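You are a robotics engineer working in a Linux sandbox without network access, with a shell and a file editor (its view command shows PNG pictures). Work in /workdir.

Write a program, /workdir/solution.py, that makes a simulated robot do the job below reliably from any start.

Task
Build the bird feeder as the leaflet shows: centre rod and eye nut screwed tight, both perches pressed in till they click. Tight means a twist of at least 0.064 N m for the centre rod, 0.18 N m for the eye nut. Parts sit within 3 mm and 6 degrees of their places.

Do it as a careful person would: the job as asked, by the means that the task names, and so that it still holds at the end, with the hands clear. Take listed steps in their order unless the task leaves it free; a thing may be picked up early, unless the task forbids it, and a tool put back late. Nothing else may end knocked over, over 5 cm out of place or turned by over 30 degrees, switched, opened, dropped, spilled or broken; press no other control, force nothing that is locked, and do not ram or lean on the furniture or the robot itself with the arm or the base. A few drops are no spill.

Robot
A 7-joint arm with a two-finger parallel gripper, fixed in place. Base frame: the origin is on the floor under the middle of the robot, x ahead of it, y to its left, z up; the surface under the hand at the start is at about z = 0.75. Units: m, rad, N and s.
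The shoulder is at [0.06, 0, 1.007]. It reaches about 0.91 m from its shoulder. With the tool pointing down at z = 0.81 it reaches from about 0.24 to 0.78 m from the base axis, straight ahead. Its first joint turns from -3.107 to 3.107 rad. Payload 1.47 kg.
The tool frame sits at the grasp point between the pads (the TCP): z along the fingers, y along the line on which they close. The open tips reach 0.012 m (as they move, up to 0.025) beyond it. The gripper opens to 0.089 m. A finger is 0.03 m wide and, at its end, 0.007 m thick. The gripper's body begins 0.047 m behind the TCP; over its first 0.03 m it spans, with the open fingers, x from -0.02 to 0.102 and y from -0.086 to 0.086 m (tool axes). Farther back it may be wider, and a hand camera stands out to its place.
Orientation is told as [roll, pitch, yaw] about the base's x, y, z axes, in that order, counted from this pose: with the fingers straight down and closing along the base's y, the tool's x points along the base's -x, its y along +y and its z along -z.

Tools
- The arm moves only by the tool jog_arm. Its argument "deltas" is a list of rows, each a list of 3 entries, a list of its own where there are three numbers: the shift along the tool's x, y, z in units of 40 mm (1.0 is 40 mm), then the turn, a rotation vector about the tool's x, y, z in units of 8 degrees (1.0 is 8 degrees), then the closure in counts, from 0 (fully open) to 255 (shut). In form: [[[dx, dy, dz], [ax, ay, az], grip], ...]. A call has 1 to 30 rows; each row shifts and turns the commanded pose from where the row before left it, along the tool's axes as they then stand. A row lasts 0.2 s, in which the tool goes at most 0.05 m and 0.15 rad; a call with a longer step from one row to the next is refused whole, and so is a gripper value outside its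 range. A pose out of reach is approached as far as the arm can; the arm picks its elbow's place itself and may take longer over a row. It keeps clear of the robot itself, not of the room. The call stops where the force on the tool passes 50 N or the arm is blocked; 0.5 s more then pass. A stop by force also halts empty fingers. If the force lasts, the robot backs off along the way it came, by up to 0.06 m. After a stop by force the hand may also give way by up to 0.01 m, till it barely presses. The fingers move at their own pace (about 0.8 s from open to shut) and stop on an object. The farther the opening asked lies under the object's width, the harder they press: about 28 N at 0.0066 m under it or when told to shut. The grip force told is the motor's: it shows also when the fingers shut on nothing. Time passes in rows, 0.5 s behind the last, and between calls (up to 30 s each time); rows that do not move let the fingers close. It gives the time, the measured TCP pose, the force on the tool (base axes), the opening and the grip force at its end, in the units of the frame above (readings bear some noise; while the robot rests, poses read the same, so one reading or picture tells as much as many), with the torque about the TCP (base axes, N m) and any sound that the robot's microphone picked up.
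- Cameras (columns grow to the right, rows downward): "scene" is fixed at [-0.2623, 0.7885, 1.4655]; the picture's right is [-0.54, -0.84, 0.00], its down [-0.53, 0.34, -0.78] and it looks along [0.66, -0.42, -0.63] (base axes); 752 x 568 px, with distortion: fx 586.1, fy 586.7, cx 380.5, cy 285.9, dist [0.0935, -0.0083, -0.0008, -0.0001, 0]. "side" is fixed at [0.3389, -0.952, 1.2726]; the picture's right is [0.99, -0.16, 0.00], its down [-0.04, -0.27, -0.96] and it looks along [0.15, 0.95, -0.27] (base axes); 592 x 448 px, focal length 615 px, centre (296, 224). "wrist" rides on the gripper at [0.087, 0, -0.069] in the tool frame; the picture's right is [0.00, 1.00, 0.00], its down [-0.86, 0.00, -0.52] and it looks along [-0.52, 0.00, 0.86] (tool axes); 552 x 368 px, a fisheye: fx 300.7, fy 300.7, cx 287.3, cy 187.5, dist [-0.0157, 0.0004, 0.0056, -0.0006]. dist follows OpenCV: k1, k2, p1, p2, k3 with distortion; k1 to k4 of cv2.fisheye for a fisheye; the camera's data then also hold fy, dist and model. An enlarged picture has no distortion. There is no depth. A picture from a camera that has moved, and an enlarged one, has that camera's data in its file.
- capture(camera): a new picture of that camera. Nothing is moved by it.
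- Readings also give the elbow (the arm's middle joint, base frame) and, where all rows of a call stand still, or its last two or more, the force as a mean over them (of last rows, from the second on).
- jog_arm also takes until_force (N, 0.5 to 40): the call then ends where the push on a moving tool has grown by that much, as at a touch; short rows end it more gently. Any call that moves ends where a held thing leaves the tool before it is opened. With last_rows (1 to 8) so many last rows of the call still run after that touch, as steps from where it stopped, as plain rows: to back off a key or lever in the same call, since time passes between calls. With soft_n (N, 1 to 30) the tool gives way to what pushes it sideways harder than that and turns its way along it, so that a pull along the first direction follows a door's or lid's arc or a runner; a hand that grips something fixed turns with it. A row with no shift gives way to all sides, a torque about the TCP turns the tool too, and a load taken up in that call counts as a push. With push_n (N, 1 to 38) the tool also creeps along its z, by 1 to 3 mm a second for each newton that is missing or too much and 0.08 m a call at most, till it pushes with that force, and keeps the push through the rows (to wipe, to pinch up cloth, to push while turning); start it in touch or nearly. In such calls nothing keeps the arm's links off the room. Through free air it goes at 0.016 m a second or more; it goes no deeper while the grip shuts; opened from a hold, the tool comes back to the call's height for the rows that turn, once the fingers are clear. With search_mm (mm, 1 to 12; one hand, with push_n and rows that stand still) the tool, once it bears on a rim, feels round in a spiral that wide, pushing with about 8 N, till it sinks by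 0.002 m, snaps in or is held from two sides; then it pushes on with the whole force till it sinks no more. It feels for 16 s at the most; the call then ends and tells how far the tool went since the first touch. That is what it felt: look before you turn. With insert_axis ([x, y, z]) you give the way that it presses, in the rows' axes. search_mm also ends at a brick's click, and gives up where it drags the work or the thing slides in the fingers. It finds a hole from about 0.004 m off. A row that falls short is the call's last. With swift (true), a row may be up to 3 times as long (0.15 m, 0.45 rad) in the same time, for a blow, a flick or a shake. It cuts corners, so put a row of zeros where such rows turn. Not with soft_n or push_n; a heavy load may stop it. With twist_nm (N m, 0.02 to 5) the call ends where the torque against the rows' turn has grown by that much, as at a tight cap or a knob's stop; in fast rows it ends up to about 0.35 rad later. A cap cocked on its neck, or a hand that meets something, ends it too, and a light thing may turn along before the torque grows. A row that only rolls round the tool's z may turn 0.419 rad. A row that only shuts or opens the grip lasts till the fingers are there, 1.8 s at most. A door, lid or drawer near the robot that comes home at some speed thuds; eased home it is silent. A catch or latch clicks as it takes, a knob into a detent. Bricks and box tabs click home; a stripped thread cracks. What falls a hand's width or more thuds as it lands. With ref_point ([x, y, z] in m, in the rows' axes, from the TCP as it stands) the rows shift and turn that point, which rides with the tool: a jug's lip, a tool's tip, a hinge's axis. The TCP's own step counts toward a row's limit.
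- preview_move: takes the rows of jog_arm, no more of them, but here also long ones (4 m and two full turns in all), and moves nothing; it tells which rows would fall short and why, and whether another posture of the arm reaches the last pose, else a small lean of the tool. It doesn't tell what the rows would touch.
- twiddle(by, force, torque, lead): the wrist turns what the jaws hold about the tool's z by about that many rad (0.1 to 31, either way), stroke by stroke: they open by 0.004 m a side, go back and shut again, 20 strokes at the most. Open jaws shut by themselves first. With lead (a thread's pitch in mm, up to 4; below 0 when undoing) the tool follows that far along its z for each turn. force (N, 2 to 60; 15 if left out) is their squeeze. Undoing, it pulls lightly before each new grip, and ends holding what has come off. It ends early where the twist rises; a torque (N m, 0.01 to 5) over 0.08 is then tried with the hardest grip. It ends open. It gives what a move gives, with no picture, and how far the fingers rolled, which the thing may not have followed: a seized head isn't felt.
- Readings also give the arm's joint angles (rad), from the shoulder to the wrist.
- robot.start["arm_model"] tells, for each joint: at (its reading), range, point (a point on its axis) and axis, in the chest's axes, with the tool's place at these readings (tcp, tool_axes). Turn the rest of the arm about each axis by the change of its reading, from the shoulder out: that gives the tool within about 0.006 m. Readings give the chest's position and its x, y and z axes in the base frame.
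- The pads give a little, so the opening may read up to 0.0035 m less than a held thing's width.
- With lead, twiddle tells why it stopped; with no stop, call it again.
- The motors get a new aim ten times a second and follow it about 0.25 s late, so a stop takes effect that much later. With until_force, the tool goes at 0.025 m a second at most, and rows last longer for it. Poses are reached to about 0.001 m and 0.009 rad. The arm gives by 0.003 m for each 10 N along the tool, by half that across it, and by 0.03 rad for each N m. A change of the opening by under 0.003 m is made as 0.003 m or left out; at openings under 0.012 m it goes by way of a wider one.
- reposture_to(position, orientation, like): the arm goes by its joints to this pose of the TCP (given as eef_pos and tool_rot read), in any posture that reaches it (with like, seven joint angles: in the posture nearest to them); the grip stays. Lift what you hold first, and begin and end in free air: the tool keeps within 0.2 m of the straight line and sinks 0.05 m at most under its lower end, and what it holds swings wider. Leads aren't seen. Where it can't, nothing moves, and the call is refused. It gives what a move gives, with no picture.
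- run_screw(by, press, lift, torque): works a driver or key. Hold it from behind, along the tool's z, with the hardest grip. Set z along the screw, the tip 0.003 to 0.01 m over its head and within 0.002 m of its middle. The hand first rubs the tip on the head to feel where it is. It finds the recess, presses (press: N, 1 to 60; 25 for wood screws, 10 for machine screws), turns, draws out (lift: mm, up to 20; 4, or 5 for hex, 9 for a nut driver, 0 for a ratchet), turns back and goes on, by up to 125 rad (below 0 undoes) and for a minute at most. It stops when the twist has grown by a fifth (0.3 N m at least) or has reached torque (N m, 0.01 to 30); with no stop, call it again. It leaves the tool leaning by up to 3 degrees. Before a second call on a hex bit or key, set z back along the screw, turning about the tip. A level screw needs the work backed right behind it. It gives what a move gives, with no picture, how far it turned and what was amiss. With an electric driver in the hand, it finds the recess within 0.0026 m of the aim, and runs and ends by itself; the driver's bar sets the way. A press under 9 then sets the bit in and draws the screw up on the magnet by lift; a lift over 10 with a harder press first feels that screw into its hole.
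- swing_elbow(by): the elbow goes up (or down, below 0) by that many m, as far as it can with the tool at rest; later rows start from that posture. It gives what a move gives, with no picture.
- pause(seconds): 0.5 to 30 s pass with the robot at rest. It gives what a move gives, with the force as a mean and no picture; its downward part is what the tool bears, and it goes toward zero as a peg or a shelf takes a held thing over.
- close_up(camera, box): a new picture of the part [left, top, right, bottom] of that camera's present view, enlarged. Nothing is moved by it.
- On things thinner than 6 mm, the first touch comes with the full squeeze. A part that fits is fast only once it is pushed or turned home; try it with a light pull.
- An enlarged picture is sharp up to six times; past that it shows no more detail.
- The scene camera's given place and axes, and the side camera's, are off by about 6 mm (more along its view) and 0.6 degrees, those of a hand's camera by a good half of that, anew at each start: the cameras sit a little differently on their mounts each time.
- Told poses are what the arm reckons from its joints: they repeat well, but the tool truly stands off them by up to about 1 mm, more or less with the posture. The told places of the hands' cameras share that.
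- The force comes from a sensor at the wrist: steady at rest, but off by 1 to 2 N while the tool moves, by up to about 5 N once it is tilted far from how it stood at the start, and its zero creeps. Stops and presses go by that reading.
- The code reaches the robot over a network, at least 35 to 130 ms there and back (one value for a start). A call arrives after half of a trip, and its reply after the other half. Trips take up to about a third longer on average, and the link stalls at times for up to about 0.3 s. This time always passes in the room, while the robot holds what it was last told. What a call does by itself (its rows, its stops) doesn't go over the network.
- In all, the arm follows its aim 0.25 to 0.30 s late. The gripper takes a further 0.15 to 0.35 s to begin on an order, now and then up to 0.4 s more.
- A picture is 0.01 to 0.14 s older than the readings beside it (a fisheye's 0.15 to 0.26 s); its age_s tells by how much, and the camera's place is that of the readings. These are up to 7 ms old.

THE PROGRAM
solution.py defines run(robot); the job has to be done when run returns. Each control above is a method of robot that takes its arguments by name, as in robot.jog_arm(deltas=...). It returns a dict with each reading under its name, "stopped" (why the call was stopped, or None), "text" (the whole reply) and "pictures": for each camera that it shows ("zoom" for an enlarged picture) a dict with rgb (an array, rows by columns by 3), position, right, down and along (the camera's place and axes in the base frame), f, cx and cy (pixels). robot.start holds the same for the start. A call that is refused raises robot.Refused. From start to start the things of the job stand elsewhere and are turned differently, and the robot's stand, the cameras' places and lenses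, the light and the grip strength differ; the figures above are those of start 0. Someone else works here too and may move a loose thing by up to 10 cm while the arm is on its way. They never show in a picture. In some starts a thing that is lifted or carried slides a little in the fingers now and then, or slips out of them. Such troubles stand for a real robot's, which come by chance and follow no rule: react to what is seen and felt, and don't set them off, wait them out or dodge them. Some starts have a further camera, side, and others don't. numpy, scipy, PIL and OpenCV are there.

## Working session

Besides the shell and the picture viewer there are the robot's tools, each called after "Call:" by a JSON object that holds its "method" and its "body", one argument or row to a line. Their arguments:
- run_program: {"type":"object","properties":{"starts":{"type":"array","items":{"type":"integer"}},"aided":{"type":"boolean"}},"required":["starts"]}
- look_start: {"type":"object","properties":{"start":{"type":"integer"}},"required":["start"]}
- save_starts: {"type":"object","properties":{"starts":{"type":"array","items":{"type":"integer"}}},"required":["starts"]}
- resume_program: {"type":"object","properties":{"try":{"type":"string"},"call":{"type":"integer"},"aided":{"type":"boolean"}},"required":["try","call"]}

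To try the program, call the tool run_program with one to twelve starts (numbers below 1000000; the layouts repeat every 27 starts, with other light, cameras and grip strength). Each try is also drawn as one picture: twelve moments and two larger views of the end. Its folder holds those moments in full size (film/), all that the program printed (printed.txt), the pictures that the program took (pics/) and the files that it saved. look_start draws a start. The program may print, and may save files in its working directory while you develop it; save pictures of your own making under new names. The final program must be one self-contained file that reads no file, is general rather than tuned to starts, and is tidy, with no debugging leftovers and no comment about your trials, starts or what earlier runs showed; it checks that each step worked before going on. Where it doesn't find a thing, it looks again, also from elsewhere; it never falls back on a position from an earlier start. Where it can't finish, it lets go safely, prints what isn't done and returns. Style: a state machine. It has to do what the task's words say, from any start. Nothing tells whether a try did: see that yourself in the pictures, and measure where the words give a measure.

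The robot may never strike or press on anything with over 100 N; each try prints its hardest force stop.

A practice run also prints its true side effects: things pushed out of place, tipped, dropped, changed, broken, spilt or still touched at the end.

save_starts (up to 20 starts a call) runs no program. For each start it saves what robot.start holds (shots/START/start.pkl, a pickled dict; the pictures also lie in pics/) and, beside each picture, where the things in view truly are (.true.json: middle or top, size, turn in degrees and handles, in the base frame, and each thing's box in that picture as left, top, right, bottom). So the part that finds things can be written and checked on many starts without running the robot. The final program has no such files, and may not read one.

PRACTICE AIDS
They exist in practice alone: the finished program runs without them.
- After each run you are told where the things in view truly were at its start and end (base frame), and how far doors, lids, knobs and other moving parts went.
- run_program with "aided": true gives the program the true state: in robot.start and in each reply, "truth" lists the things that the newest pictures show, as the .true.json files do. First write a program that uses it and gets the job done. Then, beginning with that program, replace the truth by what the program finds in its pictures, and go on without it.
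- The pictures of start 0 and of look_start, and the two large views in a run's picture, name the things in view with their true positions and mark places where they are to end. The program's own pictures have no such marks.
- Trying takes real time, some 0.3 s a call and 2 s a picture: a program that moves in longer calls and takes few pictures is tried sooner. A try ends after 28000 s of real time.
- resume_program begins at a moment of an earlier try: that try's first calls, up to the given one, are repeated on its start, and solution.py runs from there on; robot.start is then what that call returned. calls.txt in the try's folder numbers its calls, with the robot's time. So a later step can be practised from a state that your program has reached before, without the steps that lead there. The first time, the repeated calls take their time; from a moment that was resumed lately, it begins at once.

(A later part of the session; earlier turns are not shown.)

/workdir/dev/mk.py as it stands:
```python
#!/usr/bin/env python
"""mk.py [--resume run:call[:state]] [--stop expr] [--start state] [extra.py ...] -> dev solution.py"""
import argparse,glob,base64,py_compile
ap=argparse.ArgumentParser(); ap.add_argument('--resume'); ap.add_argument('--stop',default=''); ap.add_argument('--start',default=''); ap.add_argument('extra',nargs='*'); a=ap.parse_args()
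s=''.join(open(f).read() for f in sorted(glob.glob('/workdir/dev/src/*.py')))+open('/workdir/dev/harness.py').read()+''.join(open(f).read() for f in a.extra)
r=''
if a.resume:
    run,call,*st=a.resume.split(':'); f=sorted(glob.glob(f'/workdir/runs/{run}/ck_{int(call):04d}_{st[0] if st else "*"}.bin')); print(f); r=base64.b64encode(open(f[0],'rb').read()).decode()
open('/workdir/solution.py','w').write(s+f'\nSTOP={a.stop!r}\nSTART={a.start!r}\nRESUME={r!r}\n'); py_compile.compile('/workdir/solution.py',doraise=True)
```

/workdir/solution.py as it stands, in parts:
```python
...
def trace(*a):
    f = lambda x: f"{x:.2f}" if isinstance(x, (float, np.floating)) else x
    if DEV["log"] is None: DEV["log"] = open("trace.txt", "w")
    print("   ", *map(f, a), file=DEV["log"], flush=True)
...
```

```bash
cd /workdir/dev && sed -n 330,650p /tmp/final.py
```

```text
        shape.loop(rectangle(-295, 103 + side * 20, 13.5, 109.5, 4))
        shape.loop(rectangle(300, -115 + side * 20, 11, 126, 7))
        shape.box(side * 127, 0, 0, 11.6, 113.6, 8.3).box(0, side * 102, 0, 144, 11.6, 8.3)
        for other in SIDES:
            shape.box(side * 50, other * 84.2, FLOOR_TOP, 5.5, 15.9, 14)
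            shape.box(310 + side * 50, -27 + other * 18, 0, 6, 17, 14, drawn=False)
    return shape


def leaflet_shape():
    """The leaflet on its easel, with the middle of its foot as origin."""
    top = 300 * np.array([0, np.sin(rad(30)), np.cos(rad(30))])
    face = np.array([(-211, 0, 0), (211, 0, 0), top + 211 * X, top - 211 * X])
    return Shape().loop(face).hull(face, face[2:] * (1, 1.3, 0))


def rod_shape():
    shape = Shape().cylinder((0, 0, 0), (0, 0, 105), 5.9).cylinder((0, 0, 105), (0, 0, 146), 3, ends=False)
    return shape.loop(ring((0, 0, 147), 2.25, count=12))


def across_y(x, profile):
    """The outline, at this x, of which the profile gives the half with y above zero."""
    return [(x, y, z) for y, z in profile] + [(x, -y, z) for y, z in profile[::-1]]


def wedge_shape():
    return Shape().prism(across_y(-44, [(18, 0), (18, 21.5), (8, 36)]), 88 * X).loop(ring((0, 0, 36), 6.5))


def gable_shape():
    shape = Shape().prism(across_y(-6, [(45, 12), (45, 86.5), (8, 108)]), 12 * X).box(0, 0, 0, 12, 60, 12)
    for side in SIDES:
        shape.loop(np.array([(6, side * y, z) for y, z in [(32.15, 25.4), (35.85, 25.4), (35.85, 91.8), (32.15, 94)]]))
    return shape


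def cup_shape():
    return Shape().cylinder((0, 0, 0), (0, 0, 32), 17).loop(ring((0, 0, 32), 15, count=32))


def roof_shape():
    shape = Shape().box(0, 0, 33, 164, 16, 24, drawn=False).loop(rectangle(0, 0, 57, 164, 16))
    for side in SIDES:
        plate = [(8, 39.2), (64, 6.7), (63.6, 0), (8, 32.8)]
        shape.prism([(-82, side * y, z) for y, z in plate], 164 * X)
        shape.lines += [((end * 82, side * 8, 39.2), (end * 82, side * 8, 57)) for end in SIDES]
    return shape.loop(ring((0, 0, 57), 3.4, count=12))


def nut_shape():
    shape = Shape().cylinder((0, 0, 0), (0, 0, 16), 9)
    bends = ring((0, 0, 30.3), 13.6, Y, 12)
    for a, b in zip(bends, np.roll(bends, 1, axis=0)):
        shape.cylinder(a, b, 2.8, ends=False)
    return shape.loop(ring((0, 0, 0), 3, count=12))


def tip_depth(gap):
    """How far the finger tips reach beyond the tool's origin."""
    return np.sqrt(55 ** 2 - (gap / 2 - 9) ** 2) - 30.1


@functools.cache
def hand_shape(gap):
    """The gripper with its camera and the wrist, in the tool's frame."""
    shape = Shape()
    swing = turn(-X * (np.arcsin((gap / 2 - 9) / 55) + np.arcsin(9 / 55)))
    finger, knuckle = shift(0, gap / 2, tip_depth(gap)), shift(0, 35, -91) @ swing
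    links = [(finger, 16, [(0, 0), (6.3, 0), (6.3, -39), (0, -39)]),
             (finger, 8, [(6, -6), (13.2, -8.3), (13.2, -40), (6, -40)]),
             (finger, 14, [(5, -40), (14, -41), (16.5, -44), (16.5, -52), (5, -52)]),
             (finger, 10, [(11, -41), (13, -41), (25, -55), (32, -57), (32, -67), (20, -67)]),
             (knuckle, 6, [(-14, 58), (16, 55), (17, 49), (7, 0), (-7, 0)]),
             (shift(0, 20, -76) @ swing, 14, [(-14, 54), (-4, 54), (6, 0), (-6, 0)])]
    for pose, half_width, profile in links:
        outline = apply(pose, [(-half_width, y, z) for y, z in profile])
        for side in SIDES:
            shape.prism(outline * (1, side, 1), 2 * half_width * X, drawn=False)
    shape.hull(rectangle(4.5, 0, -47, 49, 104), rectangle(0, 0, -155, 74, 104))
    shape.box(-43.5, 0, -120, 23, 60, 40, drawn=False)
    shape.hull(rectangle(92, 0, -66, 34, 26), rectangle(92, 0, -100, 34, 26), rectangle(37, 0, -122, 6, 26))
    shape.hull(ring((0, 0, -155), 54, count=8), ring((0, 0, -215), 54, count=8))
    return shape.hull(ring((0, 0, -215), 54, count=8), ring((0, 0, -250), 90, count=8), ring((0, 0, -330), 90, count=8))


FLOOR, FITTINGS, LEAFLET = floor_shape(), fittings_shape(), leaflet_shape()
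BOARD = Shape().box(0, -5, TABLE_TOP, 820, 330, -TABLE_TOP)
BOARD.lines += [((x, TABLE_EDGE, TABLE_TOP), (x + 200, TABLE_EDGE, TABLE_TOP)) for x in range(-600, 600, 200)]


Grip = collections.namedtuple("Grip", "pose width cost point skew spare", defaults=[np.eye(4), False])
Mark = collections.namedtuple("Mark", "about facing tracks")
Stop = collections.namedtuple("Stop", "put settled")


def joined(lists):
    return [item for items in lists for item in items]


def grips(across, width, point, lean=0, depth=0.0, aside=0.0, cost=0.0):
    """The two tool poses, in a part's frame, whose pads close along `across` on a point.

    The point lies `depth` behind the tips and `aside` off the pads' middle. Without lean (degrees), the
    fingers point down the part's z, or along its x if they close along z.
    """
    upright = frame(point, across, -Z if abs(across[2]) < 0.5 else X)
    pose = upright @ turn(Y * rad(lean)) @ shift(aside, 0, depth - tip_depth(width))
    return [Grip(pose, width, cost, point), Grip(pose @ HALF_TURN, width, cost, point)]


def corner_grips(across, width, corner, lean, cost=0.0):
    """Grips by the place of the pads' lowest corner, or without lean by the middle of their tips."""
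    return grips(across, width, corner, lean, aside=16 * np.sign(lean), cost=cost)


FULL = [(9, 0, 0), (4.5, 0, 1)]
SCANT = FULL + [(2, 0, 3)] + [(depth, side * (16 - depth), 8 / depth) for depth in (3.5, 2.3, 1.5) for side in SIDES]


def spare_grips(across, width, points, holds=SCANT, cost=2.0):
    """Grips from all round on points, of which the first are the best, for a part that lies awkwardly.

    Each hold gives a depth, how far aside, and a cost.
    """
    return [grip._replace(spare=True) for rank, point in enumerate(points) for lean in range(0, 360, 15)
            for depth, aside, more in holds
            for grip in grips(across, width, point, lean, depth, aside, cost + 0.4 * rank + more)]


class Kind:
    """A sort of part: its shape and colour, the turns that leave it alike, how it rests, and its grips.

    A round part has an axis. A mark tells apart two poses with the same outline: its tracks lead out of a dark
    hollow in steps of 1 mm. A part that can't stand on its end by itself has nooks on the board that hold it up.
    It may be found in a shaky rest, but is not left in one.
    """

    def __init__(self, shape, colour, twins, rests, grips, axis=None, mark=None, nooks=(), shaky=()):
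        self.shape, self.colour, self.twins, self.offered = shape, colour, twins, grips
        self.plain_grips = [grip for grip in grips if not grip.spare]
        self.rests = [raised(rest, -apply(rest, shape.corners)[:, 2].min()) for rest in (*rests, *shaky)]
        self.steady_rests = self.rests[:len(rests)]
        self.axis, self.mark, self.nooks = axis, mark, nooks

    def grips(self):
        """The plain grips, and those of the spare ones in which nothing but the pads comes near the part."""
        return [grip for grip in self.offered if not grip.spare
                or hand_shape(round(grip.width + 4)).room(self.shape, inverse(grip.pose), 1.0) >= 1.0]

    def headings(self, rest, count):
        """A resting pose turned about the vertical, in all the ways that differ."""
        poses = []
        for pose in turns_about(Z, count):
            if not any(self.error(pose @ rest, other)[1] < 0.01 for other in poses):
                poses.append(pose @ rest)
        return poses

    def error(self, pose, place):
        """How far the part's middle is from that of a place, and how much it is turned from it."""
        likeness = max(np.trace(place[:3, :3].T @ pose[:3, :3] @ twin[:3, :3]) for twin in self.twins)
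        distance = np.linalg.norm(apply(pose, self.shape.centre) - apply(place, self.shape.centre))
        return distance, np.arccos(np.clip((likeness - 1) / 2, -1, 1))

    def squared(self, pose):
        """The same pose, with a round part rolled so that its y is level."""
        if self.axis is None:
            return pose
        return pose @ turn(self.axis * np.arctan2(-pose[2, 1], pose[2, :3] @ np.cross(self.axis, Y)))


def turns_about(axis, count):
    return [turn(axis * 2 * np.pi * k / count) for k in range(count)]


def slab_twins(height):
    return [about(height / 2 * Z, np.pi * axis) for axis in (0 * X, Z, X, Y)]


def on_end(slot, yaw, length, height, leans):
    """The nook of a slab that stands on its end in a slot; it is let go at the first lean and sinks to the second."""
    upright = shift(-height / 2, 0, length / 2) @ turn(Y * rad(90))
    return Stop(*(shift(*slot) @ turn(Z * rad(yaw)) @ turn(-X * rad(lean)) @ upright for lean in leans))


UPRIGHT, ON_SIDE, ON_END = np.eye(4), turn(X * rad(90)), turn(-Y * rad(90))

ROD = Kind(rod_shape(), "grey", turns_about(Z, 24), [UPRIGHT, ON_SIDE],
           grips(Y, 12, (0, 0, 80)) + spare_grips(Y, 12, np.outer((60, 78, 42, 95, 25), Z)), axis=Z)

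WEDGE_RESTS = [UPRIGHT, ON_END, ON_SIDE, turn(X * rad(124.6)), DOWN]
WEDGE = Kind(wedge_shape(), "wood", turns_about(Z, 2), WEDGE_RESTS, joined(
    [corner_grips(Y, 36, (x, 0, 6.5), lean, cost=x / 60) for x in (22, 30, 37) for lean in (15, 25, 35, 45)]
    + [grips(Y, 36, (x, 0, 6), cost=x / 40) for x in (0, 25)]
    + [grips(Y, 36, (x, 0, 14), lean, depth=6, cost=1) for x, lean in ((24, 70), (24, 90), (24, 135), (0, 180))]
    + [grips(Z, 36, (x, 0, 18), side * lean, depth=depth, cost=1)
       for side in SIDES for x, lean, depth in ((-24, 45, 4), (-24, 60, 4), (0, 90, 2), (0, 90, 8))]
    + [spare_grips(Y, 36, [(0, 0, 11), (20, 0, 11), (36, 0, 11)], FULL),
       spare_grips(Z, 36, [(14, 0, 18), (34, 0, 18)], FULL)]))

GABLE_RESTS = [UPRIGHT, DOWN, ON_END, inverse(ON_END)] + [turn(X * rad(tilt)) for tilt in (90, -90, 149.8, -149.8)]
GROOVES = Mark(HALF_TURN, X, np.array([[(6, y + side * step, z) for step in range(-4, 8)]
                                       for y in (-34, 34) for z in range(35, 86, 5) for side in SIDES]))
GABLE = Kind(gable_shape(), "wood", [UPRIGHT], GABLE_RESTS, joined(
    [grips(X, 12, (0, y, z), lean, cost=abs(y) / 60 + (z - 80) / 30)
     for y in (-18, 0, 18) for z in (80, 86, 92) for lean in (-20, 0, 20)]
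    + [grips(X, 12, (0, y, z), lean, cost=2) for y in (-15, 0, 15) for z in (66, 78) for lean in (-40, -30, 30, 40)]
    + [spare_grips(X, 12, [(0, 0, 55), *ring((0, 0, 55), 28, X, 8)], FULL[:1]),
       spare_grips(Y, 60, [(0, 0, 3), (0, 0, 6), (3, 0, 5), (-3, 0, 5)])]), mark=GROOVES)
BEHIND_WALL = grips(Y, 0, (-22, 0, 85))

PANE = Kind(Shape().box(0, 0, 0, 107, 3, 60), "blue", slab_twins(60), [ON_SIDE], joined(
    [corner_grips(Y, 3, (x, 0, z), lean, cost=abs(x) / 60 + (z - 40) / 20 + 2 * (lean > 36))
     for x in (0, 14, 22, 28) for z in (40, 45, 50) for lean in (0, 12, 24, 36, 48)]
    + [spare_grips(Y, 3, [(0, 0, 30), (20, 0, 30), (0, 0, 48), (40, 0, 30), (25, 0, 48), (42, 0, 48)], FULL[:1]),
       spare_grips(Z, 60, [(x, y, 30) for x in (0, 18, 36) for y in (0, 1.1)])]),
    nooks=[on_end((x, 59 * np.cos(rad(yaw)), 6), yaw, 107, 60, (6, 15)) for x in (0, -20, 20) for yaw in (0, 180)])

TROUGH = Kind(Shape().box(0, 0, 0, 124, 6, 28), "green", slab_twins(28), [UPRIGHT, ON_SIDE], joined(
    [grips(Y, 6, (x, 0, 10 + 16 * np.sin(rad(lean))), lean, cost=(x - 66) / 4)
     for x in (66, 68, 70) for lean in (15, 20, 25, 30)]
    + [spare_grips(Y, 6, [(x, 0, z) for x in (0, 25, 50) for z in (14, 20)], FULL),
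       spare_grips(Z, 28, [(x, y, 14) for x in (0, 22, 44) for y in (0, 2.4)])]),
    nooks=[on_end((x, y, 4), 0, 124, 28, (2, 7)) for y in (-95, -135) for x in (270, 300, 330)])

MOUTH = Mark(shift(0, 0, 32) @ DOWN, Z, np.stack([ring(32 * Z, radius) for radius in range(9, 19)], 1))
CUP = Kind(cup_shape(), "gold", turns_about(Z, 24), [UPRIGHT, ON_SIDE, DOWN], joined(
    [grips(Y, 34, (0, 0, 14))]
    + [corner_grips(Y, 34, (x, 0, 11.5), lean, cost=0.3)
       for x, lean in ((15, 15), (13, 28), (11, 36), (8, 45), (5, 54), (3, 62))]
    + [grips(Y, 34, (0, 0, 16), lean, depth=depth) for lean, depth in ((90, 9), (135, 4), (180, 4))]
    + [grips(Z, 32, (0, 0, 16), depth=9, cost=0.5), spare_grips(Y, 34, np.outer((16, 24, 8), Z), FULL)]),
    axis=Z, mark=MOUTH)

PERCH = Kind(Shape().cylinder(-85 * X, 85 * X, 4.5), "wood",
             [half @ roll for half in turns_about(Z, 2) for roll in turns_about(X, 36)], [UPRIGHT],
             grips(Y, 9, (0, 0, 0), depth=6) + grips(Y, 9, (0, 0, 0), depth=3.5, cost=1)
             + spare_grips(Y, 9, np.outer((0, 25, 50, 72), X)), axis=X)
ON_PERCH = grips(X, 0, (0, 0, 0), depth=-4.5) + grips(Y, 0, (0, 0, 0), depth=-4.5, cost=2)

ROOF = Kind(roof_shape(), "green", turns_about(Z, 2), [UPRIGHT, ON_END, turn(-X * rad(138))], [
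    grip._replace(skew=about(41.5 * Z, X * rad(skew)))
    for x in (0, 20, 40, 60) for lean in (0, 12, 24, 36) for skew in (0, -7, 7, -14, 14)
    for grip in corner_grips(Y, 16, (x, 0, 41.5), lean, cost=x / 40 + abs(skew) / 2)]
    + spare_grips(Y, 16, [(x, 0, 48) for x in (0, 35, 68)], FULL[1:])
    + spare_grips((0, 0.504, 0.864), 5.6, [(x, 45, 14.4) for x in (0, 30, -30, 62, -62)], FULL))

NUT = Kind(nut_shape(), "gold", turns_about(Z, 2), [UPRIGHT, turn(X * rad(102.5))], joined(
    [grips(Y, 5.6, (0, 0, 19))]
    + [grips(X, 32.8, (0, 0, 30.3), lean, depth=edge, aside=edge - 16, cost=5 - edge)
       for lean in (35, 42, 50, 58, 65) for edge in (3.2, 4, 5)]
    + [grips((np.cos(roll), np.sin(roll), 0), 18, (0, 0, -3), 90, depth=depth, cost=7 - depth)
       for roll in rad([-15, 0, 15]) for depth in (7, 4)]
    + [spare_grips(across, 18, [8 * Z], [(7, 0, 0), *SCANT[1:5]]) for across in ring((0, 0, 0), 1, count=12)[:6]]
    + [spare_grips(X, 32.8, [30.3 * Z], SCANT[:5]), spare_grips(Y, 5.6, [30.3 * Z], FULL),
       spare_grips(Z, 46.7, [23.35 * Z], SCANT[:2] + SCANT[3:5] + [(5, side * 7, 0.7) for side in SIDES])]),
    shaky=[ON_SIDE @ turn(Z * roll) for roll in rad([0, -27, 27])])


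class Part:
    """One part: where it is to end, and where it is thought to be, both in the board's frame.

    On its way down it can first touch at `entry` above its place, and it is let go at `release` above it.
    A part with a thread is tight at `twist`, in N m. In a seat it can tilt by about `sway` degrees round its x.
    It keeps the grips that have failed on it, and the places where it has lain for another grip.
    """

    def __init__(self, name, kind, place, entry, release=0.0, rack=None, twist=0.0):
        self.name, self.kind, self.shape = name, kind, kind.shape
        self.place, self.release, self.rim, self.twist = place, release, entry - release, twist
        self.pose = self.rack = rack
        self.sway = 0.1 if kind is TROUGH else 3.0
        self.fast = self.fitted = self.doubted = False
        self.fumbled, self.visited = [], []

    def offset(self):
        return apply(self.pose, self.shape.centre) - apply(self.place, self.shape.centre)

    def near(self, pose, seat):
        """Whether a pose is about that of a seat, which is the part's place, its rack or a nook."""
        return seat is not None and np.less(self.kind.error(pose, seat), (20, np.inf if self.twist else rad(12))).all()

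    def seats(self):
        return [self.place] + [self.rack] * (self.rack is not None) + [nook.settled for nook in self.kind.nooks]

    def seated(self, pose):
        return any(self.near(pose, seat) for seat in self.seats())

    def engaged(self):
        """Whether it has been put on its thread or its clips."""
        return np.linalg.norm(self.offset()[:2]) < 4 and self.offset()[2] < self.release + 3

    def sits(self):
        distance, angle = self.kind.error(self.pose, self.place)
        return distance < 2.4 and angle < rad(5)


def kit():
    """The parts in the leaflet's order."""
    return [Part("centre rod", ROD, shift(0, 0, 6.5), 15, 6, rack=shift(-175, -105, 0), twist=0.064),
            Part("seed wedge", WEDGE, shift(0, 0, 6), 147, 7),
            Part("first gable wall", GABLE, shift(56, 0, 6) @ HALF_TURN, 12, rack=shift(-255, -10, 4) @ HALF_TURN),
            Part("second gable wall", GABLE, shift(-56, 0, 6), 12, rack=shift(-335, -10, 4)),
            Part("first pane", PANE, shift(0, 34, 32), 69, rack=shift(-295, 83, 4)),
            Part("second pane", PANE, shift(0, -34, 32), 69, rack=shift(-295, 123, 4)),
            Part("first trough board", TROUGH, shift(0, 59, 6), 12, 5, rack=shift(300, -95, 4)),
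            Part("second trough board", TROUGH, shift(0, -59, 6), 12, 5, rack=shift(300, -135, 4)),
            Part("first seed cup", CUP, shift(94, 0, 6), 12, 1),
            Part("second seed cup", CUP, shift(-94, 0, 6), 12, 1),
            Part("first perch", PERCH, shift(0, 84.2, 30.5), 6.5, 3.5, rack=shift(310, -9, 12.5)),
            Part("second perch", PERCH, shift(0, -84.2, 30.5), 6.5, 3.5, rack=shift(310, -45, 12.5)),
            Part("roof", ROOF, shift(0, 0, 82.3), 38),
            Part("eye nut", NUT, shift(0, 0, 139.5), 14, 6, twist=0.18)]


# ----------------------------------------------------------------------------------------------
# Fitting shapes to pictures
# ----------------------------------------------------------------------------------------------
class View:
    """A picture without distortion, the pose of its camera, and the things that block its sight."""
```

```bash
cd /workdir/dev && cp -r src old/src_044 && ./strip.py && python3 -c "import ast;ast.parse(open('/workdir/solution.py').read())" && grep -c "trace(" /workdir/solution.py; grep -n "open(\|pickle\|truth" /workdir/solution.py; md5sum /workdir/solution.py
```

```text
leftover 491         likeness = max(np.trace(place[:3, :3].T @ pose[:3, :3] @ twin[:3, :3]) for twin in self.twins)
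undefined set()
2699 lines
1
0c6c3e8a803ef6591d7ddcdbb92f332e  /workdir/solution.py
```

Call:
{"method": "run_program", "body": {
  "starts": [5413,5414,5415,5416,5417,5418,5421,5422]
}}

```text
start 5413: the program ran to its end; ended at 1568 s after 1041 calls; force stops 0; side effects: none; picture: runs/044_start5413/film.png
truly, at the start (base frame, m): seed wedge middle [0.066, 0.476, 0.78], turned 149.0 degrees; gable wall middle [0.088, 0.619, 0.82], turned -45.0 degrees; clear pane middle [0.182, 0.656, 0.796], turned -45.0 degrees; trough board middle [0.449, 0.081, 0.78], turned -45.0 degrees; seed cup middle [0.282, 0.213, 0.778], turned -141.0 degrees; gable wall middle [0.145, 0.562, 0.82], turned 135.0 degrees; clear pane middle [0.211, 0.684, 0.796], turned -45.0 degrees; trough board middle [0.477, 0.11, 0.78], turned -45.0 degrees; seed cup middle [0.477, 0.445, 0.778], turned -42.0 degrees; feeder roof middle [0.663, 0.204, 0.787], turned -140.0 degrees; centre rod middle [0.134, 0.438, 0.835], turned -45.0 degrees; perch middle [0.52, 0.138, 0.775], turned -45.0 degrees; perch middle [0.545, 0.163, 0.775], turned -45.0 degrees; eye nut middle [0.286, 0.677, 0.765], turned 146.0 degrees; feeder floor middle [0.332, 0.389, 0.778], turned -45.0 degrees; feeder project board middle [0.329, 0.385, 0.764], turned -45.0 degrees
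truly, at the end (base frame, m): seed wedge middle [0.331, 0.389, 0.786], turned 135.0 degrees; gable wall middle [0.292, 0.429, 0.822], turned -45.0 degrees; clear pane middle [0.356, 0.413, 0.824], turned -45.0 degrees; trough board middle [0.29, 0.347, 0.782], turned -45.0 degrees; seed cup middle [0.266, 0.456, 0.784], turned 79.0 degrees; gable wall middle [0.371, 0.349, 0.822], turned 135.0 degrees; clear pane middle [0.308, 0.365, 0.824], turned 135.0 degrees; trough board middle [0.373, 0.431, 0.782], turned -45.0 degrees; seed cup middle [0.397, 0.322, 0.784], turned 135.0 degrees; feeder roof middle [0.331, 0.389, 0.872], turned -46.0 degrees; centre rod middle [0.331, 0.389, 0.842], turned -100.0 degrees; perch middle [0.272, 0.33, 0.793], turned -45.0 degrees; perch middle [0.391, 0.448, 0.793], turned -45.0 degrees; eye nut middle [0.331, 0.389, 0.925], turned -160.0 degrees; feeder floor middle [0.331, 0.389, 0.778], turned -45.0 degrees; feeder project board middle [0.329, 0.385, 0.764], turned -45.0 degrees
Feeder floor: the floor is not seen well enough.
Centre rod: it slipped out of the fingers.
Centre rod: tight at 0.17 N m.
First perch: it has clicked.
Second perch: it has clicked.
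Eye nut: it slipped out of the fingers.
Eye nut: tight at 0.27 N m.
The bird feeder is built.

start 5414: the program ran to its end; ended at 1507 s after 986 calls; force stops 0; side effects: none; picture: runs/044_start5414/film.png
truly, at the start (base frame, m): seed wedge middle [0.281, 0.624, 0.78], turned 37.0 degrees; gable wall middle [0.124, 0.654, 0.82], turned -45.0 degrees; clear pane middle [0.218, 0.692, 0.796], turned -45.0 degrees; trough board middle [0.484, 0.117, 0.78], turned -45.0 degrees; seed cup middle [0.254, 0.256, 0.766], turned -43.0 degrees; gable wall middle [0.18, 0.597, 0.82], turned 135.0 degrees; clear pane middle [0.246, 0.72, 0.796], turned -45.0 degrees; trough board middle [0.513, 0.145, 0.78], turned -45.0 degrees; seed cup middle [0.332, 0.234, 0.778], turned 94.0 degrees; feeder roof middle [0.624, 0.323, 0.79], turned -138.0 degrees; centre rod middle [0.17, 0.474, 0.835], turned -45.0 degrees; perch middle [0.555, 0.173, 0.775], turned -45.0 degrees; perch middle [0.581, 0.199, 0.775], turned -45.0 degrees; eye nut middle [0.192, 0.341, 0.763], turned -5.0 degrees; feeder floor middle [0.368, 0.424, 0.778], turned -45.0 degrees; feeder project board middle [0.364, 0.421, 0.764], turned -45.0 degrees
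truly, at the end (base frame, m): seed wedge middle [0.367, 0.424, 0.786], turned 135.0 degrees; gable wall middle [0.328, 0.464, 0.822], turned -45.0 degrees; clear pane middle [0.392, 0.448, 0.824], turned 134.0 degrees; trough board middle [0.325, 0.383, 0.782], turned -45.0 degrees; seed cup middle [0.434, 0.357, 0.784], turned 180.0 degrees; gable wall middle [0.407, 0.384, 0.822], turned 134.0 degrees; clear pane middle [0.343, 0.4, 0.824], turned 134.0 degrees; trough board middle [0.409, 0.466, 0.782], turned 135.0 degrees; seed cup middle [0.301, 0.491, 0.784], turned -44.0 degrees; feeder roof middle [0.367, 0.424, 0.872], turned -46.0 degrees; centre rod middle [0.367, 0.424, 0.842], turned -45.0 degrees; perch middle [0.308, 0.365, 0.793], turned -45.0 degrees; perch middle [0.427, 0.483, 0.793], turned -45.0 degrees; eye nut middle [0.367, 0.424, 0.925], turned -96.0 degrees; feeder floor middle [0.367, 0.424, 0.778], turned -45.0 degrees; feeder project board middle [0.364, 0.421, 0.764], turned -45.0 degrees
Centre rod: tight at 0.17 N m.
First perch: it has clicked.
Second perch: it has clicked.
Eye nut: tight at 0.27 N m.
The bird feeder is built.

start 5415: the program ran to its end; ended at 1416 s after 950 calls; force stops 0; side effects: none; picture: runs/044_start5415/film.png
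truly, at the start (base frame, m): seed wedge middle [0.081, 0.585, 0.779], turned 131.0 degrees; gable wall middle [0.159, 0.548, 0.82], turned -45.0 degrees; clear pane middle [0.253, 0.585, 0.796], turned -45.0 degrees; trough board middle [0.52, 0.011, 0.78], turned -45.0 degrees; seed cup middle [0.605, 0.303, 0.778], turned 124.0 degrees; gable wall middle [0.216, 0.491, 0.82], turned 135.0 degrees; clear pane middle [0.281, 0.614, 0.796], turned -45.0 degrees; trough board middle [0.548, 0.039, 0.78], turned -45.0 degrees; seed cup middle [0.437, 0.13, 0.778], turned -42.0 degrees; feeder roof middle [0.689, 0.213, 0.784], turned 138.0 degrees; centre rod middle [0.205, 0.368, 0.835], turned -45.0 degrees; perch middle [0.59, 0.067, 0.775], turned -45.0 degrees; perch middle [0.616, 0.093, 0.775], turned -45.0 degrees; eye nut middle [0.436, 0.525, 0.76], turned -127.0 degrees; feeder floor middle [0.403, 0.318, 0.778], turned -45.0 degrees; feeder project board middle [0.4, 0.315, 0.764], turned -45.0 degrees
truly, at the end (base frame, m): seed wedge middle [0.402, 0.318, 0.786], turned -45.0 degrees; gable wall middle [0.363, 0.358, 0.822], turned -45.0 degrees; clear pane middle [0.427, 0.342, 0.824], turned -46.0 degrees; trough board middle [0.36, 0.277, 0.782], turned -45.0 degrees; seed cup middle [0.468, 0.251, 0.784], turned 148.0 degrees; gable wall middle [0.442, 0.278, 0.822], turned 135.0 degrees; clear pane middle [0.379, 0.294, 0.824], turned -46.0 degrees; trough board middle [0.444, 0.359, 0.782], turned 135.0 degrees; seed cup middle [0.336, 0.385, 0.784], turned 153.0 degrees; feeder roof middle [0.402, 0.318, 0.872], turned -45.0 degrees; centre rod middle [0.402, 0.318, 0.842], turned 180.0 degrees; perch middle [0.343, 0.259, 0.793], turned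 135.0 degrees; perch middle [0.462, 0.377, 0.793], turned 135.0 degrees; eye nut middle [0.402, 0.318, 0.925], turned 71.0 degrees; feeder floor middle [0.402, 0.318, 0.778], turned -45.0 degrees; feeder project board middle [0.4, 0.315, 0.764], turned -45.0 degrees
Centre rod: tight at 0.14 N m.
First trough board: it does not go in.
First perch: it has clicked.
Second perch: it has clicked.
Eye nut: tight at 0.28 N m.
The bird feeder is built.

start 5416: the program ran to its end; ended at 1261 s after 1021 calls; force stops 0; side effects: none; picture: runs/044_start5416/film.png
truly, at the start (base frame, m): seed wedge middle [0.075, 0.522, 0.78], turned 154.0 degrees; gable wall middle [0.159, 0.619, 0.82], turned -45.0 degrees; clear pane middle [0.253, 0.656, 0.796], turned -45.0 degrees; trough board middle [0.52, 0.081, 0.78], turned -45.0 degrees; seed cup middle [0.334, 0.272, 0.778], turned 108.0 degrees; gable wall middle [0.216, 0.562, 0.82], turned 135.0 degrees; clear pane middle [0.281, 0.684, 0.796], turned -45.0 degrees; trough board middle [0.548, 0.11, 0.78], turned -45.0 degrees; seed cup middle [0.421, 0.141, 0.778], turned -69.0 degrees; feeder roof middle [0.719, 0.218, 0.79], turned 43.0 degrees; centre rod middle [0.205, 0.438, 0.835], turned -45.0 degrees; perch middle [0.59, 0.138, 0.775], turned -45.0 degrees; perch middle [0.616, 0.163, 0.775], turned -45.0 degrees; eye nut middle [0.398, 0.603, 0.769], turned 25.0 degrees; feeder floor middle [0.403, 0.389, 0.778], turned -45.0 degrees; feeder project board middle [0.4, 0.385, 0.764], turned -45.0 degrees
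truly, at the end (base frame, m): seed wedge middle [0.402, 0.389, 0.786], turned 135.0 degrees; gable wall middle [0.362, 0.428, 0.822], turned -45.0 degrees; clear pane middle [0.259, 0.645, 0.801], turned -46.0 degrees; trough board middle [0.52, 0.081, 0.78], turned -45.0 degrees; seed cup middle [0.334, 0.272, 0.778], turned 108.0 degrees; gable wall middle [0.442, 0.349, 0.822], turned 135.0 degrees; clear pane middle [0.281, 0.684, 0.796], turned -45.0 degrees; trough board middle [0.548, 0.11, 0.78], turned -45.0 degrees; seed cup middle [0.421, 0.141, 0.778], turned -69.0 degrees; feeder roof middle [0.722, 0.217, 0.79], turned 43.0 degrees; centre rod middle [0.402, 0.389, 0.842], turned -180.0 degrees; perch middle [0.59, 0.138, 0.775], turned -45.0 degrees; perch middle [0.616, 0.163, 0.775], turned -45.0 degrees; eye nut middle [0.398, 0.603, 0.769], turned 25.0 degrees; feeder project board middle [0.399, 0.385, 0.764], turned -45.0 degrees; feeder floor middle [0.402, 0.389, 0.778], turned -45.0 degrees
Centre rod: tight at 0.16 N m.
First pane: it does not go in.
First pane: it does not go in.
First pane: it does not go in.
First pane: it does not go in.
First pane: it does not go in.
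First pane: it does not go in.
First pane: it does not go in.
First pane: it does not go in.
First pane: it does not go in.
First pane: it does not go in.
First pane: it does not go in.
First pane: it does not go in.
First pane: it does not go in.
First pane: it does not go in.
First pane: it does not go in.
First pane: it does not go in.
First pane: it does not go in.
First pane: it does not go in.
First pane: it does not go in.
First pane: it does not go in.
First pane: it does not go in.
First pane: it does not go in.
First pane: it does not go in.
First pane: it does not go in.
First pane: it does not go in.
First pane: it does not go in.
First pane: it does not go in.
First pane: it does not go in.
First pane: it does not go in.
First pane: given up.
Not done: first pane, second pane, first trough board, second trough board, first seed cup, second seed cup, first perch, second perch, roof, eye nut.

start 5417: the program ran to its end; ended at 1772 s after 1115 calls; force stops 0; side effects: none; picture: runs/044_start5417/film.png
truly, at the start (base frame, m): seed wedge middle [0.319, 0.337, 0.78], turned 103.0 degrees; gable wall middle [0.45, 0.325, 0.82], turned -90.0 degrees; clear pane middle [0.543, 0.285, 0.796], turned -90.0 degrees; trough board middle [0.325, -0.31, 0.78], turned -90.0 degrees; seed cup middle [0.296, -0.2, 0.778], turned -40.0 degrees; gable wall middle [0.45, 0.245, 0.82], turned 90.0 degrees; clear pane middle [0.583, 0.285, 0.796], turned -90.0 degrees; trough board middle [0.365, -0.31, 0.78], turned -90.0 degrees; seed cup middle [0.604, 0.045, 0.778], turned 40.0 degrees; feeder roof middle [0.597, -0.333, 0.79], turned -171.0 degrees; centre rod middle [0.355, 0.165, 0.835], turned -90.0 degrees; perch middle [0.415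, -0.32, 0.775], turned -90.0 degrees; perch middle [0.451, -0.32, 0.775], turned -90.0 degrees; eye nut middle [0.568, 0.384, 0.769], turned 12.0 degrees; feeder floor middle [0.46, -0.01, 0.778], turned -90.0 degrees; feeder project board middle [0.455, -0.01, 0.764], turned -90.0 degrees
truly, at the end (base frame, m): seed wedge middle [0.459, -0.011, 0.786], turned 90.0 degrees; gable wall middle [0.459, 0.046, 0.822], turned -90.0 degrees; clear pane middle [0.493, -0.011, 0.824], turned -90.0 degrees; trough board middle [0.4, -0.01, 0.782], turned -90.0 degrees; seed cup middle [0.459, 0.083, 0.784], turned -37.0 degrees; gable wall middle [0.459, -0.067, 0.822], turned 90.0 degrees; clear pane middle [0.425, -0.01, 0.824], turned -90.0 degrees; trough board middle [0.518, -0.011, 0.782], turned -90.0 degrees; seed cup middle [0.459, -0.104, 0.784], turned 163.0 degrees; feeder roof middle [0.459, -0.011, 0.872], turned -90.0 degrees; centre rod middle [0.459, -0.011, 0.842], turned -90.0 degrees; perch middle [0.375, -0.011, 0.793], turned -90.0 degrees; perch middle [0.543, -0.011, 0.793], turned -90.0 degrees; eye nut middle [0.459, -0.011, 0.925], turned 41.0 degrees; feeder floor middle [0.459, -0.011, 0.778], turned -90.0 degrees; feeder project board middle [0.455, -0.01, 0.764], turned -90.0 degrees
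Centre rod: tight at 0.13 N m.
Second seed cup: it has moved.
Second seed cup: it is not where it was.
First perch: it has clicked.
Second perch: it has clicked.
Eye nut: the arm does not reach its aim.
Eye nut: the arm does not reach its aim.
Eye nut: the arm does not reach its aim.
Eye nut: the arm does not reach its aim.
Eye nut: the arm does not reach its aim.
Eye nut: the arm does not reach its aim.
Eye nut: the arm does not reach its aim.
Eye nut: the arm does not reach its aim.
Eye nut: the arm does not reach its aim.
Eye nut: it has moved.
Eye nut: the arm does not reach its aim.
Eye nut: the arm does not reach its aim.
Eye nut: the arm does not reach its aim.
Eye nut: the arm does not reach its aim.
Eye nut: the arm does not reach its aim.
Eye nut: the arm does not reach its aim.
Eye nut: tight at 0.25 N m.
The bird feeder is built.

start 5418: the program ran to its end; ended at 1457 s after 901 calls; force stops 1, the hardest at 50 N; side effects: none; picture: runs/044_start5418/film.png
truly, at the start (base frame, m): seed wedge middle [0.029, 0.525, 0.78], turned -128.0 degrees; gable wall middle [0.124, 0.583, 0.82], turned -45.0 degrees; clear pane middle [0.218, 0.621, 0.796], turned -45.0 degrees; trough board middle [0.484, 0.046, 0.78], turned -45.0 degrees; seed cup middle [0.491, 0.223, 0.778], turned 50.0 degrees; gable wall middle [0.18, 0.527, 0.82], turned 135.0 degrees; clear pane middle [0.246, 0.649, 0.796], turned -45.0 degrees; trough board middle [0.513, 0.074, 0.78], turned -45.0 degrees; seed cup middle [0.294, 0.225, 0.778], turned 71.0 degrees; feeder roof middle [0.703, 0.231, 0.79], turned 24.0 degrees; centre rod middle [0.17, 0.403, 0.835], turned -45.0 degrees; perch middle [0.555, 0.103, 0.775], turned -45.0 degrees; perch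 middle [0.581, 0.128, 0.775], turned -45.0 degrees; eye nut middle [0.571, 0.359, 0.769], turned -166.0 degrees; feeder floor middle [0.368, 0.354, 0.778], turned -45.0 degrees; feeder project board middle [0.364, 0.35, 0.764], turned -45.0 degrees
truly, at the end (base frame, m): seed wedge middle [0.367, 0.354, 0.786], turned -45.0 degrees; gable wall middle [0.327, 0.393, 0.822], turned -44.0 degrees; clear pane middle [0.391, 0.379, 0.824], turned 135.0 degrees; trough board middle [0.326, 0.312, 0.782], turned 135.0 degrees; seed cup middle [0.433, 0.288, 0.784], turned 88.0 degrees; gable wall middle [0.407, 0.314, 0.822], turned 135.0 degrees; clear pane middle [0.344, 0.33, 0.824], turned -45.0 degrees; trough board middle [0.409, 0.396, 0.782], turned 135.0 degrees; seed cup middle [0.3, 0.42, 0.784], turned 150.0 degrees; feeder roof middle [0.367, 0.354, 0.872], turned -45.0 degrees; centre rod middle [0.367, 0.354, 0.842], turned -95.0 degrees; perch middle [0.308, 0.294, 0.793], turned -45.0 degrees; perch middle [0.426, 0.414, 0.793], turned -45.0 degrees; eye nut middle [0.367, 0.354, 0.925], turned 65.0 degrees; feeder floor middle [0.367, 0.354, 0.778], turned -45.0 degrees; feeder project board middle [0.364, 0.35, 0.764], turned -45.0 degrees
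Centre rod: it slipped out of the fingers.
Centre rod: tight at 0.14 N m.
First perch: it has clicked.
Second perch: it has clicked.
Eye nut: tight at 0.27 N m.
The bird feeder is built.

start 5421: the program ran to its end; ended at 1577 s after 962 calls; force stops 0; side effects: none; picture: runs/044_start5421/film.png
truly, at the start (base frame, m): seed wedge middle [0.067, 0.483, 0.78], turned 76.0 degrees; gable wall middle [0.159, 0.548, 0.82], turned -45.0 degrees; clear pane middle [0.253, 0.585, 0.796], turned -45.0 degrees; trough board middle [0.52, 0.011, 0.78], turned -45.0 degrees; seed cup middle [0.62, 0.22, 0.778], turned 138.0 degrees; gable wall middle [0.216, 0.491, 0.82], turned 135.0 degrees; clear pane middle [0.281, 0.614, 0.796], turned -45.0 degrees; trough board middle [0.548, 0.039, 0.78], turned -45.0 degrees; seed cup middle [0.353, 0.185, 0.778], turned -136.0 degrees; feeder roof middle [0.735, 0.131, 0.79], turned 123.0 degrees; centre rod middle [0.205, 0.368, 0.835], turned -45.0 degrees; perch middle [0.59, 0.067, 0.775], turned -45.0 degrees; perch middle [0.616, 0.093, 0.775], turned -45.0 degrees; eye nut middle [0.194, 0.663, 0.769], turned 106.0 degrees; feeder floor middle [0.403, 0.318, 0.778], turned -45.0 degrees; feeder project board middle [0.4, 0.315, 0.764], turned -45.0 degrees
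truly, at the end (base frame, m): seed wedge middle [0.403, 0.318, 0.786], turned -46.0 degrees; gable wall middle [0.364, 0.358, 0.822], turned -46.0 degrees; clear pane middle [0.427, 0.342, 0.824], turned -46.0 degrees; trough board middle [0.361, 0.277, 0.782], turned 134.0 degrees; seed cup middle [0.468, 0.251, 0.784], turned -157.0 degrees; gable wall middle [0.442, 0.278, 0.822], turned 134.0 degrees; clear pane middle [0.378, 0.294, 0.824], turned -46.0 degrees; trough board middle [0.445, 0.359, 0.782], turned 135.0 degrees; seed cup middle [0.338, 0.385, 0.784], turned 110.0 degrees; feeder roof middle [0.403, 0.318, 0.872], turned 134.0 degrees; centre rod middle [0.403, 0.318, 0.842], turned 60.0 degrees; perch middle [0.343, 0.259, 0.793], turned -46.0 degrees; perch middle [0.463, 0.377, 0.793], turned -46.0 degrees; eye nut middle [0.403, 0.318, 0.925], turned 65.0 degrees; feeder floor middle [0.403, 0.318, 0.778], turned -46.0 degrees; feeder project board middle [0.4, 0.315, 0.764], turned -45.0 degrees
Centre rod: tight at 0.18 N m.
Seed wedge: it slipped out of the fingers.
Second trough board: it slipped out of the fingers.
Second trough board: it slipped out of the fingers.
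First perch: it has clicked.
Second perch: it has clicked.
Eye nut: it slipped out of the fingers.
Eye nut: tight at 0.28 N m.
The bird feeder is built.

start 5422: the program ran to its end; ended at 2716 s after 1580 calls; force stops 0; side effects: none; picture: runs/044_start5422/film.png
truly, at the start (base frame, m): seed wedge middle [0.032, 0.452, 0.78], turned 132.0 degrees; gable wall middle [0.159, 0.548, 0.82], turned -45.0 degrees; clear pane middle [0.253, 0.585, 0.796], turned -45.0 degrees; trough board middle [0.52, 0.011, 0.78], turned -45.0 degrees; seed cup middle [0.576, 0.366, 0.778], turned -121.0 degrees; gable wall middle [0.216, 0.491, 0.82], turned 135.0 degrees; clear pane middle [0.281, 0.614, 0.796], turned -45.0 degrees; trough board middle [0.548, 0.039, 0.78], turned -45.0 degrees; seed cup middle [0.503, -0.07, 0.766], turned -44.0 degrees; feeder roof middle [0.721, 0.214, 0.79], turned 43.0 degrees; centre rod middle [0.205, 0.368, 0.835], turned -45.0 degrees; perch middle [0.59, 0.067, 0.775], turned -45.0 degrees; perch middle [0.616, 0.093, 0.775], turned -45.0 degrees; eye nut middle [0.126, 0.335, 0.761], turned -169.0 degrees; feeder floor middle [0.403, 0.318, 0.778], turned -45.0 degrees; feeder project board middle [0.4, 0.315, 0.764], turned -45.0 degrees
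truly, at the end (base frame, m): seed wedge middle [0.403, 0.318, 0.786], turned 134.0 degrees; gable wall middle [0.364, 0.358, 0.822], turned -46.0 degrees; clear pane middle [0.427, 0.342, 0.824], turned -45.0 degrees; trough board middle [0.361, 0.277, 0.782], turned 134.0 degrees; seed cup middle [0.469, 0.25, 0.784], turned 44.0 degrees; gable wall middle [0.443, 0.278, 0.822], turned 134.0 degrees; clear pane middle [0.378, 0.295, 0.824], turned -46.0 degrees; trough board middle [0.445, 0.359, 0.782], turned 134.0 degrees; seed cup middle [0.337, 0.385, 0.784], turned 29.0 degrees; feeder roof middle [0.403, 0.318, 0.872], turned -46.0 degrees; centre rod middle [0.403, 0.318, 0.842], turned -61.0 degrees; perch middle [0.343, 0.259, 0.793], turned -46.0 degrees; perch middle [0.463, 0.377, 0.793], turned -46.0 degrees; eye nut middle [0.403, 0.318, 0.925], turned 64.0 degrees; feeder floor middle [0.403, 0.318, 0.778], turned -46.0 degrees; feeder project board middle [0.4, 0.315, 0.764], turned -45.0 degrees
Centre rod: tight at 0.17 N m.
Second trough board: it slipped out of the fingers.
Second trough board: it has moved.
Second trough board: it does not find the slot.
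Second trough board: it does not find the slot.
Second trough board: it does not find the slot.
Second trough board: it is not where it was.
Second trough board: it does not find the slot.
Second trough board: it does not find the slot.
Second trough board: it does not find the slot.
Second trough board: it does not find the slot.
Second trough board: it does not find the slot.
Second trough board: it does not find the slot.
First perch: it has clicked.
Second perch: it has clicked.
Eye nut: tight at 0.30 N m.
The bird feeder is built.
```

```bash
cd /workdir/runs/044_start5416 && ls; ls pics | grep -v json | wc -l; ls pics | grep -v json | sed -n 50,110p | tr '\n' ' '; sed -n 255,330p calls.txt | tr '\n' ';'
```

```text
calls.txt
film
film.png
pics
printed.txt
solution.py
292
192_zoom.png 199_zoom.png 204_zoom.png 205_zoom.png 206_zoom.png 212_zoom.png 213_zoom.png 214_zoom.png 215_zoom.png 218_zoom.png 219_zoom.png 220_zoom.png 225_zoom.png 226_zoom.png 227_zoom.png 228_zoom.png 244_zoom.png 245_zoom.png 246_zoom.png 247_zoom.png 250_zoom.png 253_zoom.png 258_zoom.png 263_zoom.png 264_zoom.png 265_zoom.png 271_zoom.png 272_zoom.png 273_zoom.png 274_zoom.png 286_zoom.png 287_zoom.png 288_zoom.png 289_zoom.png 294_zoom.png 299_zoom.png 303_zoom.png 308_zoom.png 309_zoom.png 310_zoom.png 316_zoom.png 317_zoom.png 318_zoom.png 319_zoom.png 329_zoom.png 330_zoom.png 331_zoom.png 332_zoom.png 335_zoom.png 338_zoom.png 343_zoom.png 348_zoom.png 349_zoom.png 350_zoom.png 357_zoom.png 358_zoom.png 359_zoom.png 360_zoom.png 365_zoom.png 366_zoom.png 367_zoom.png 255 453.8 s jog_arm;256 454.6 s jog_arm;257 454.7 s close_up;258 458.3 s jog_arm;259 459.6 s reposture_to;260 460.4 s jog_arm;261 461.4 s jog_arm;262 461.5 s close_up;263 463.3 s jog_arm;264 466.5 s jog_arm;265 467.3 s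 jog_arm;266 467.3 s close_up;267 470.0 s jog_arm;268 471.2 s jog_arm;269 472.8 s jog_arm;270 473.8 s jog_arm;271 473.9 s close_up;272 474.0 s close_up;273 474.1 s close_up;274 476.8 s jog_arm;275 477.6 s jog_arm;276 479.0 s jog_arm;277 480.0 s jog_arm;278 480.1 s close_up;279 480.1 s close_up;280 480.2 s close_up;281 480.3 s close_up;282 482.2 s jog_arm;283 483.2 s jog_arm;284 484.2 s jog_arm;285 485.8 s jog_arm;286 487.0 s jog_arm;287 489.0 s jog_arm;288 490.6 s jog_arm;289 493.4 s jog_arm;290 494.2 s jog_arm;291 494.3 s close_up;292 494.4 s close_up;293 494.5 s close_up;294 494.6 s close_up;295 498.4 s jog_arm;296 499.2 s jog_arm;297 499.3 s close_up;298 502.9 s jog_arm;299 503.7 s jog_arm;300 503.8 s close_up;301 505.8 s jog_arm;302 507.2 s jog_arm;303 508.2 s jog_arm;304 508.3 s close_up;305 511.0 s jog_arm;306 512.4 s jog_arm;307 514.0 s jog_arm;308 515.0 s jog_arm;309 515.0 s close_up;310 515.1 s close_up;311 515.2 s close_up;312 522.1 s jog_arm;313 526.5 s jog_arm;314 527.8 s reposture_to;315 528.8 s jog_arm;316 530.3 s jog_arm;317 531.3 s jog_arm;318 531.4 s close_up;319 531.5 s close_up;320 531.6 s close_up;321 531.6 s close_up;322 535.3 s jog_arm;323 536.1 s jog_arm;324 537.1 s jog_arm;325 537.2 s close_up;326 537.2 s close_up;327 537.3 s close_up;328 541.0 s jog_arm;329 542.0 s jog_arm;330 543.4 s jog_arm;
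```

View /workdir/runs/044_start5416/film.png

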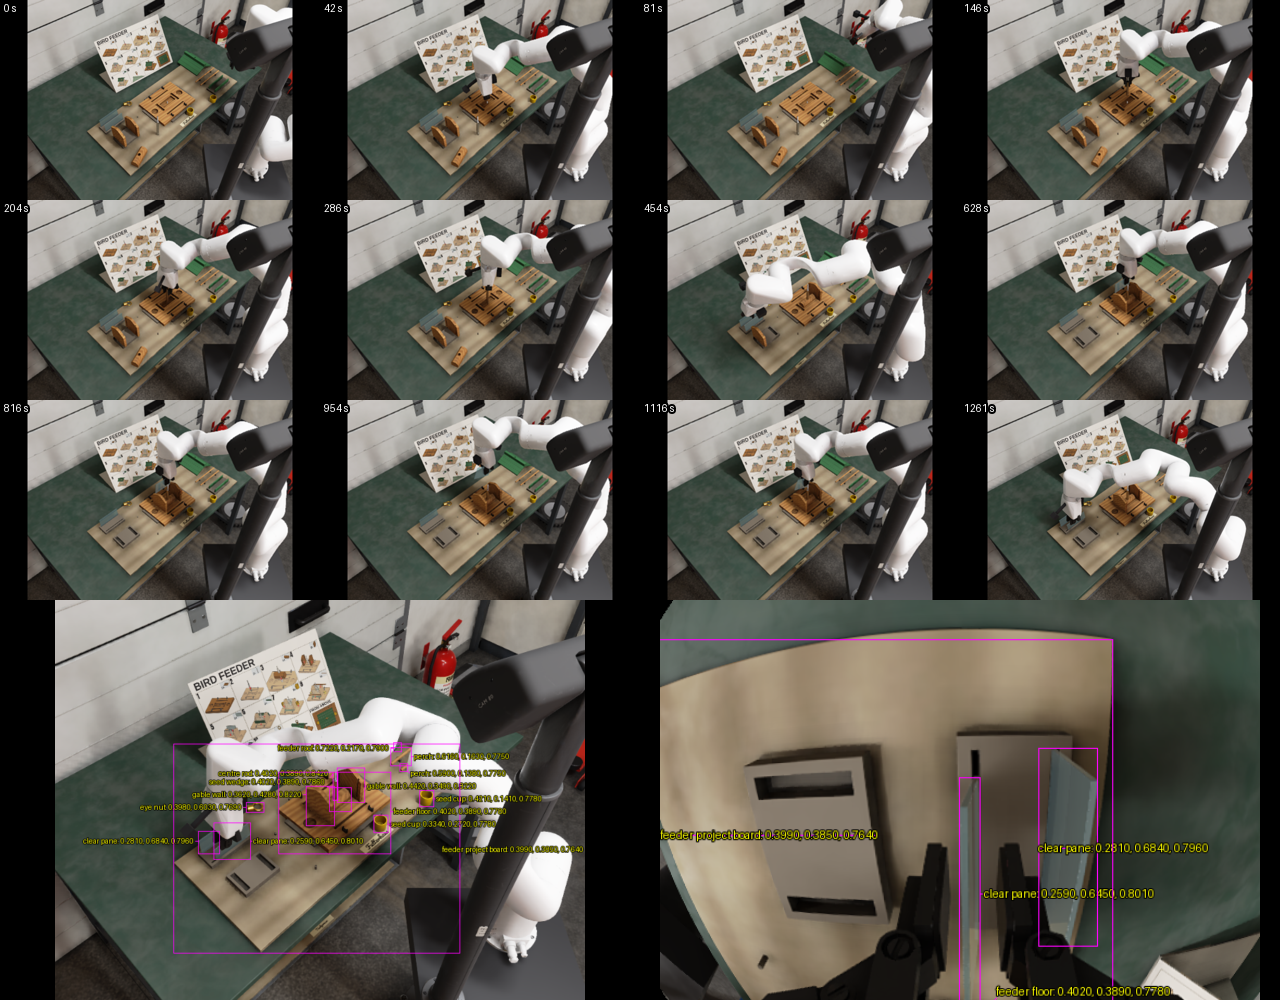

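```bash
cd /workdir/dev && ./mk.py --stop 'part=="first pane" and b.tries>8' && echo ok
```

```text
ok
```

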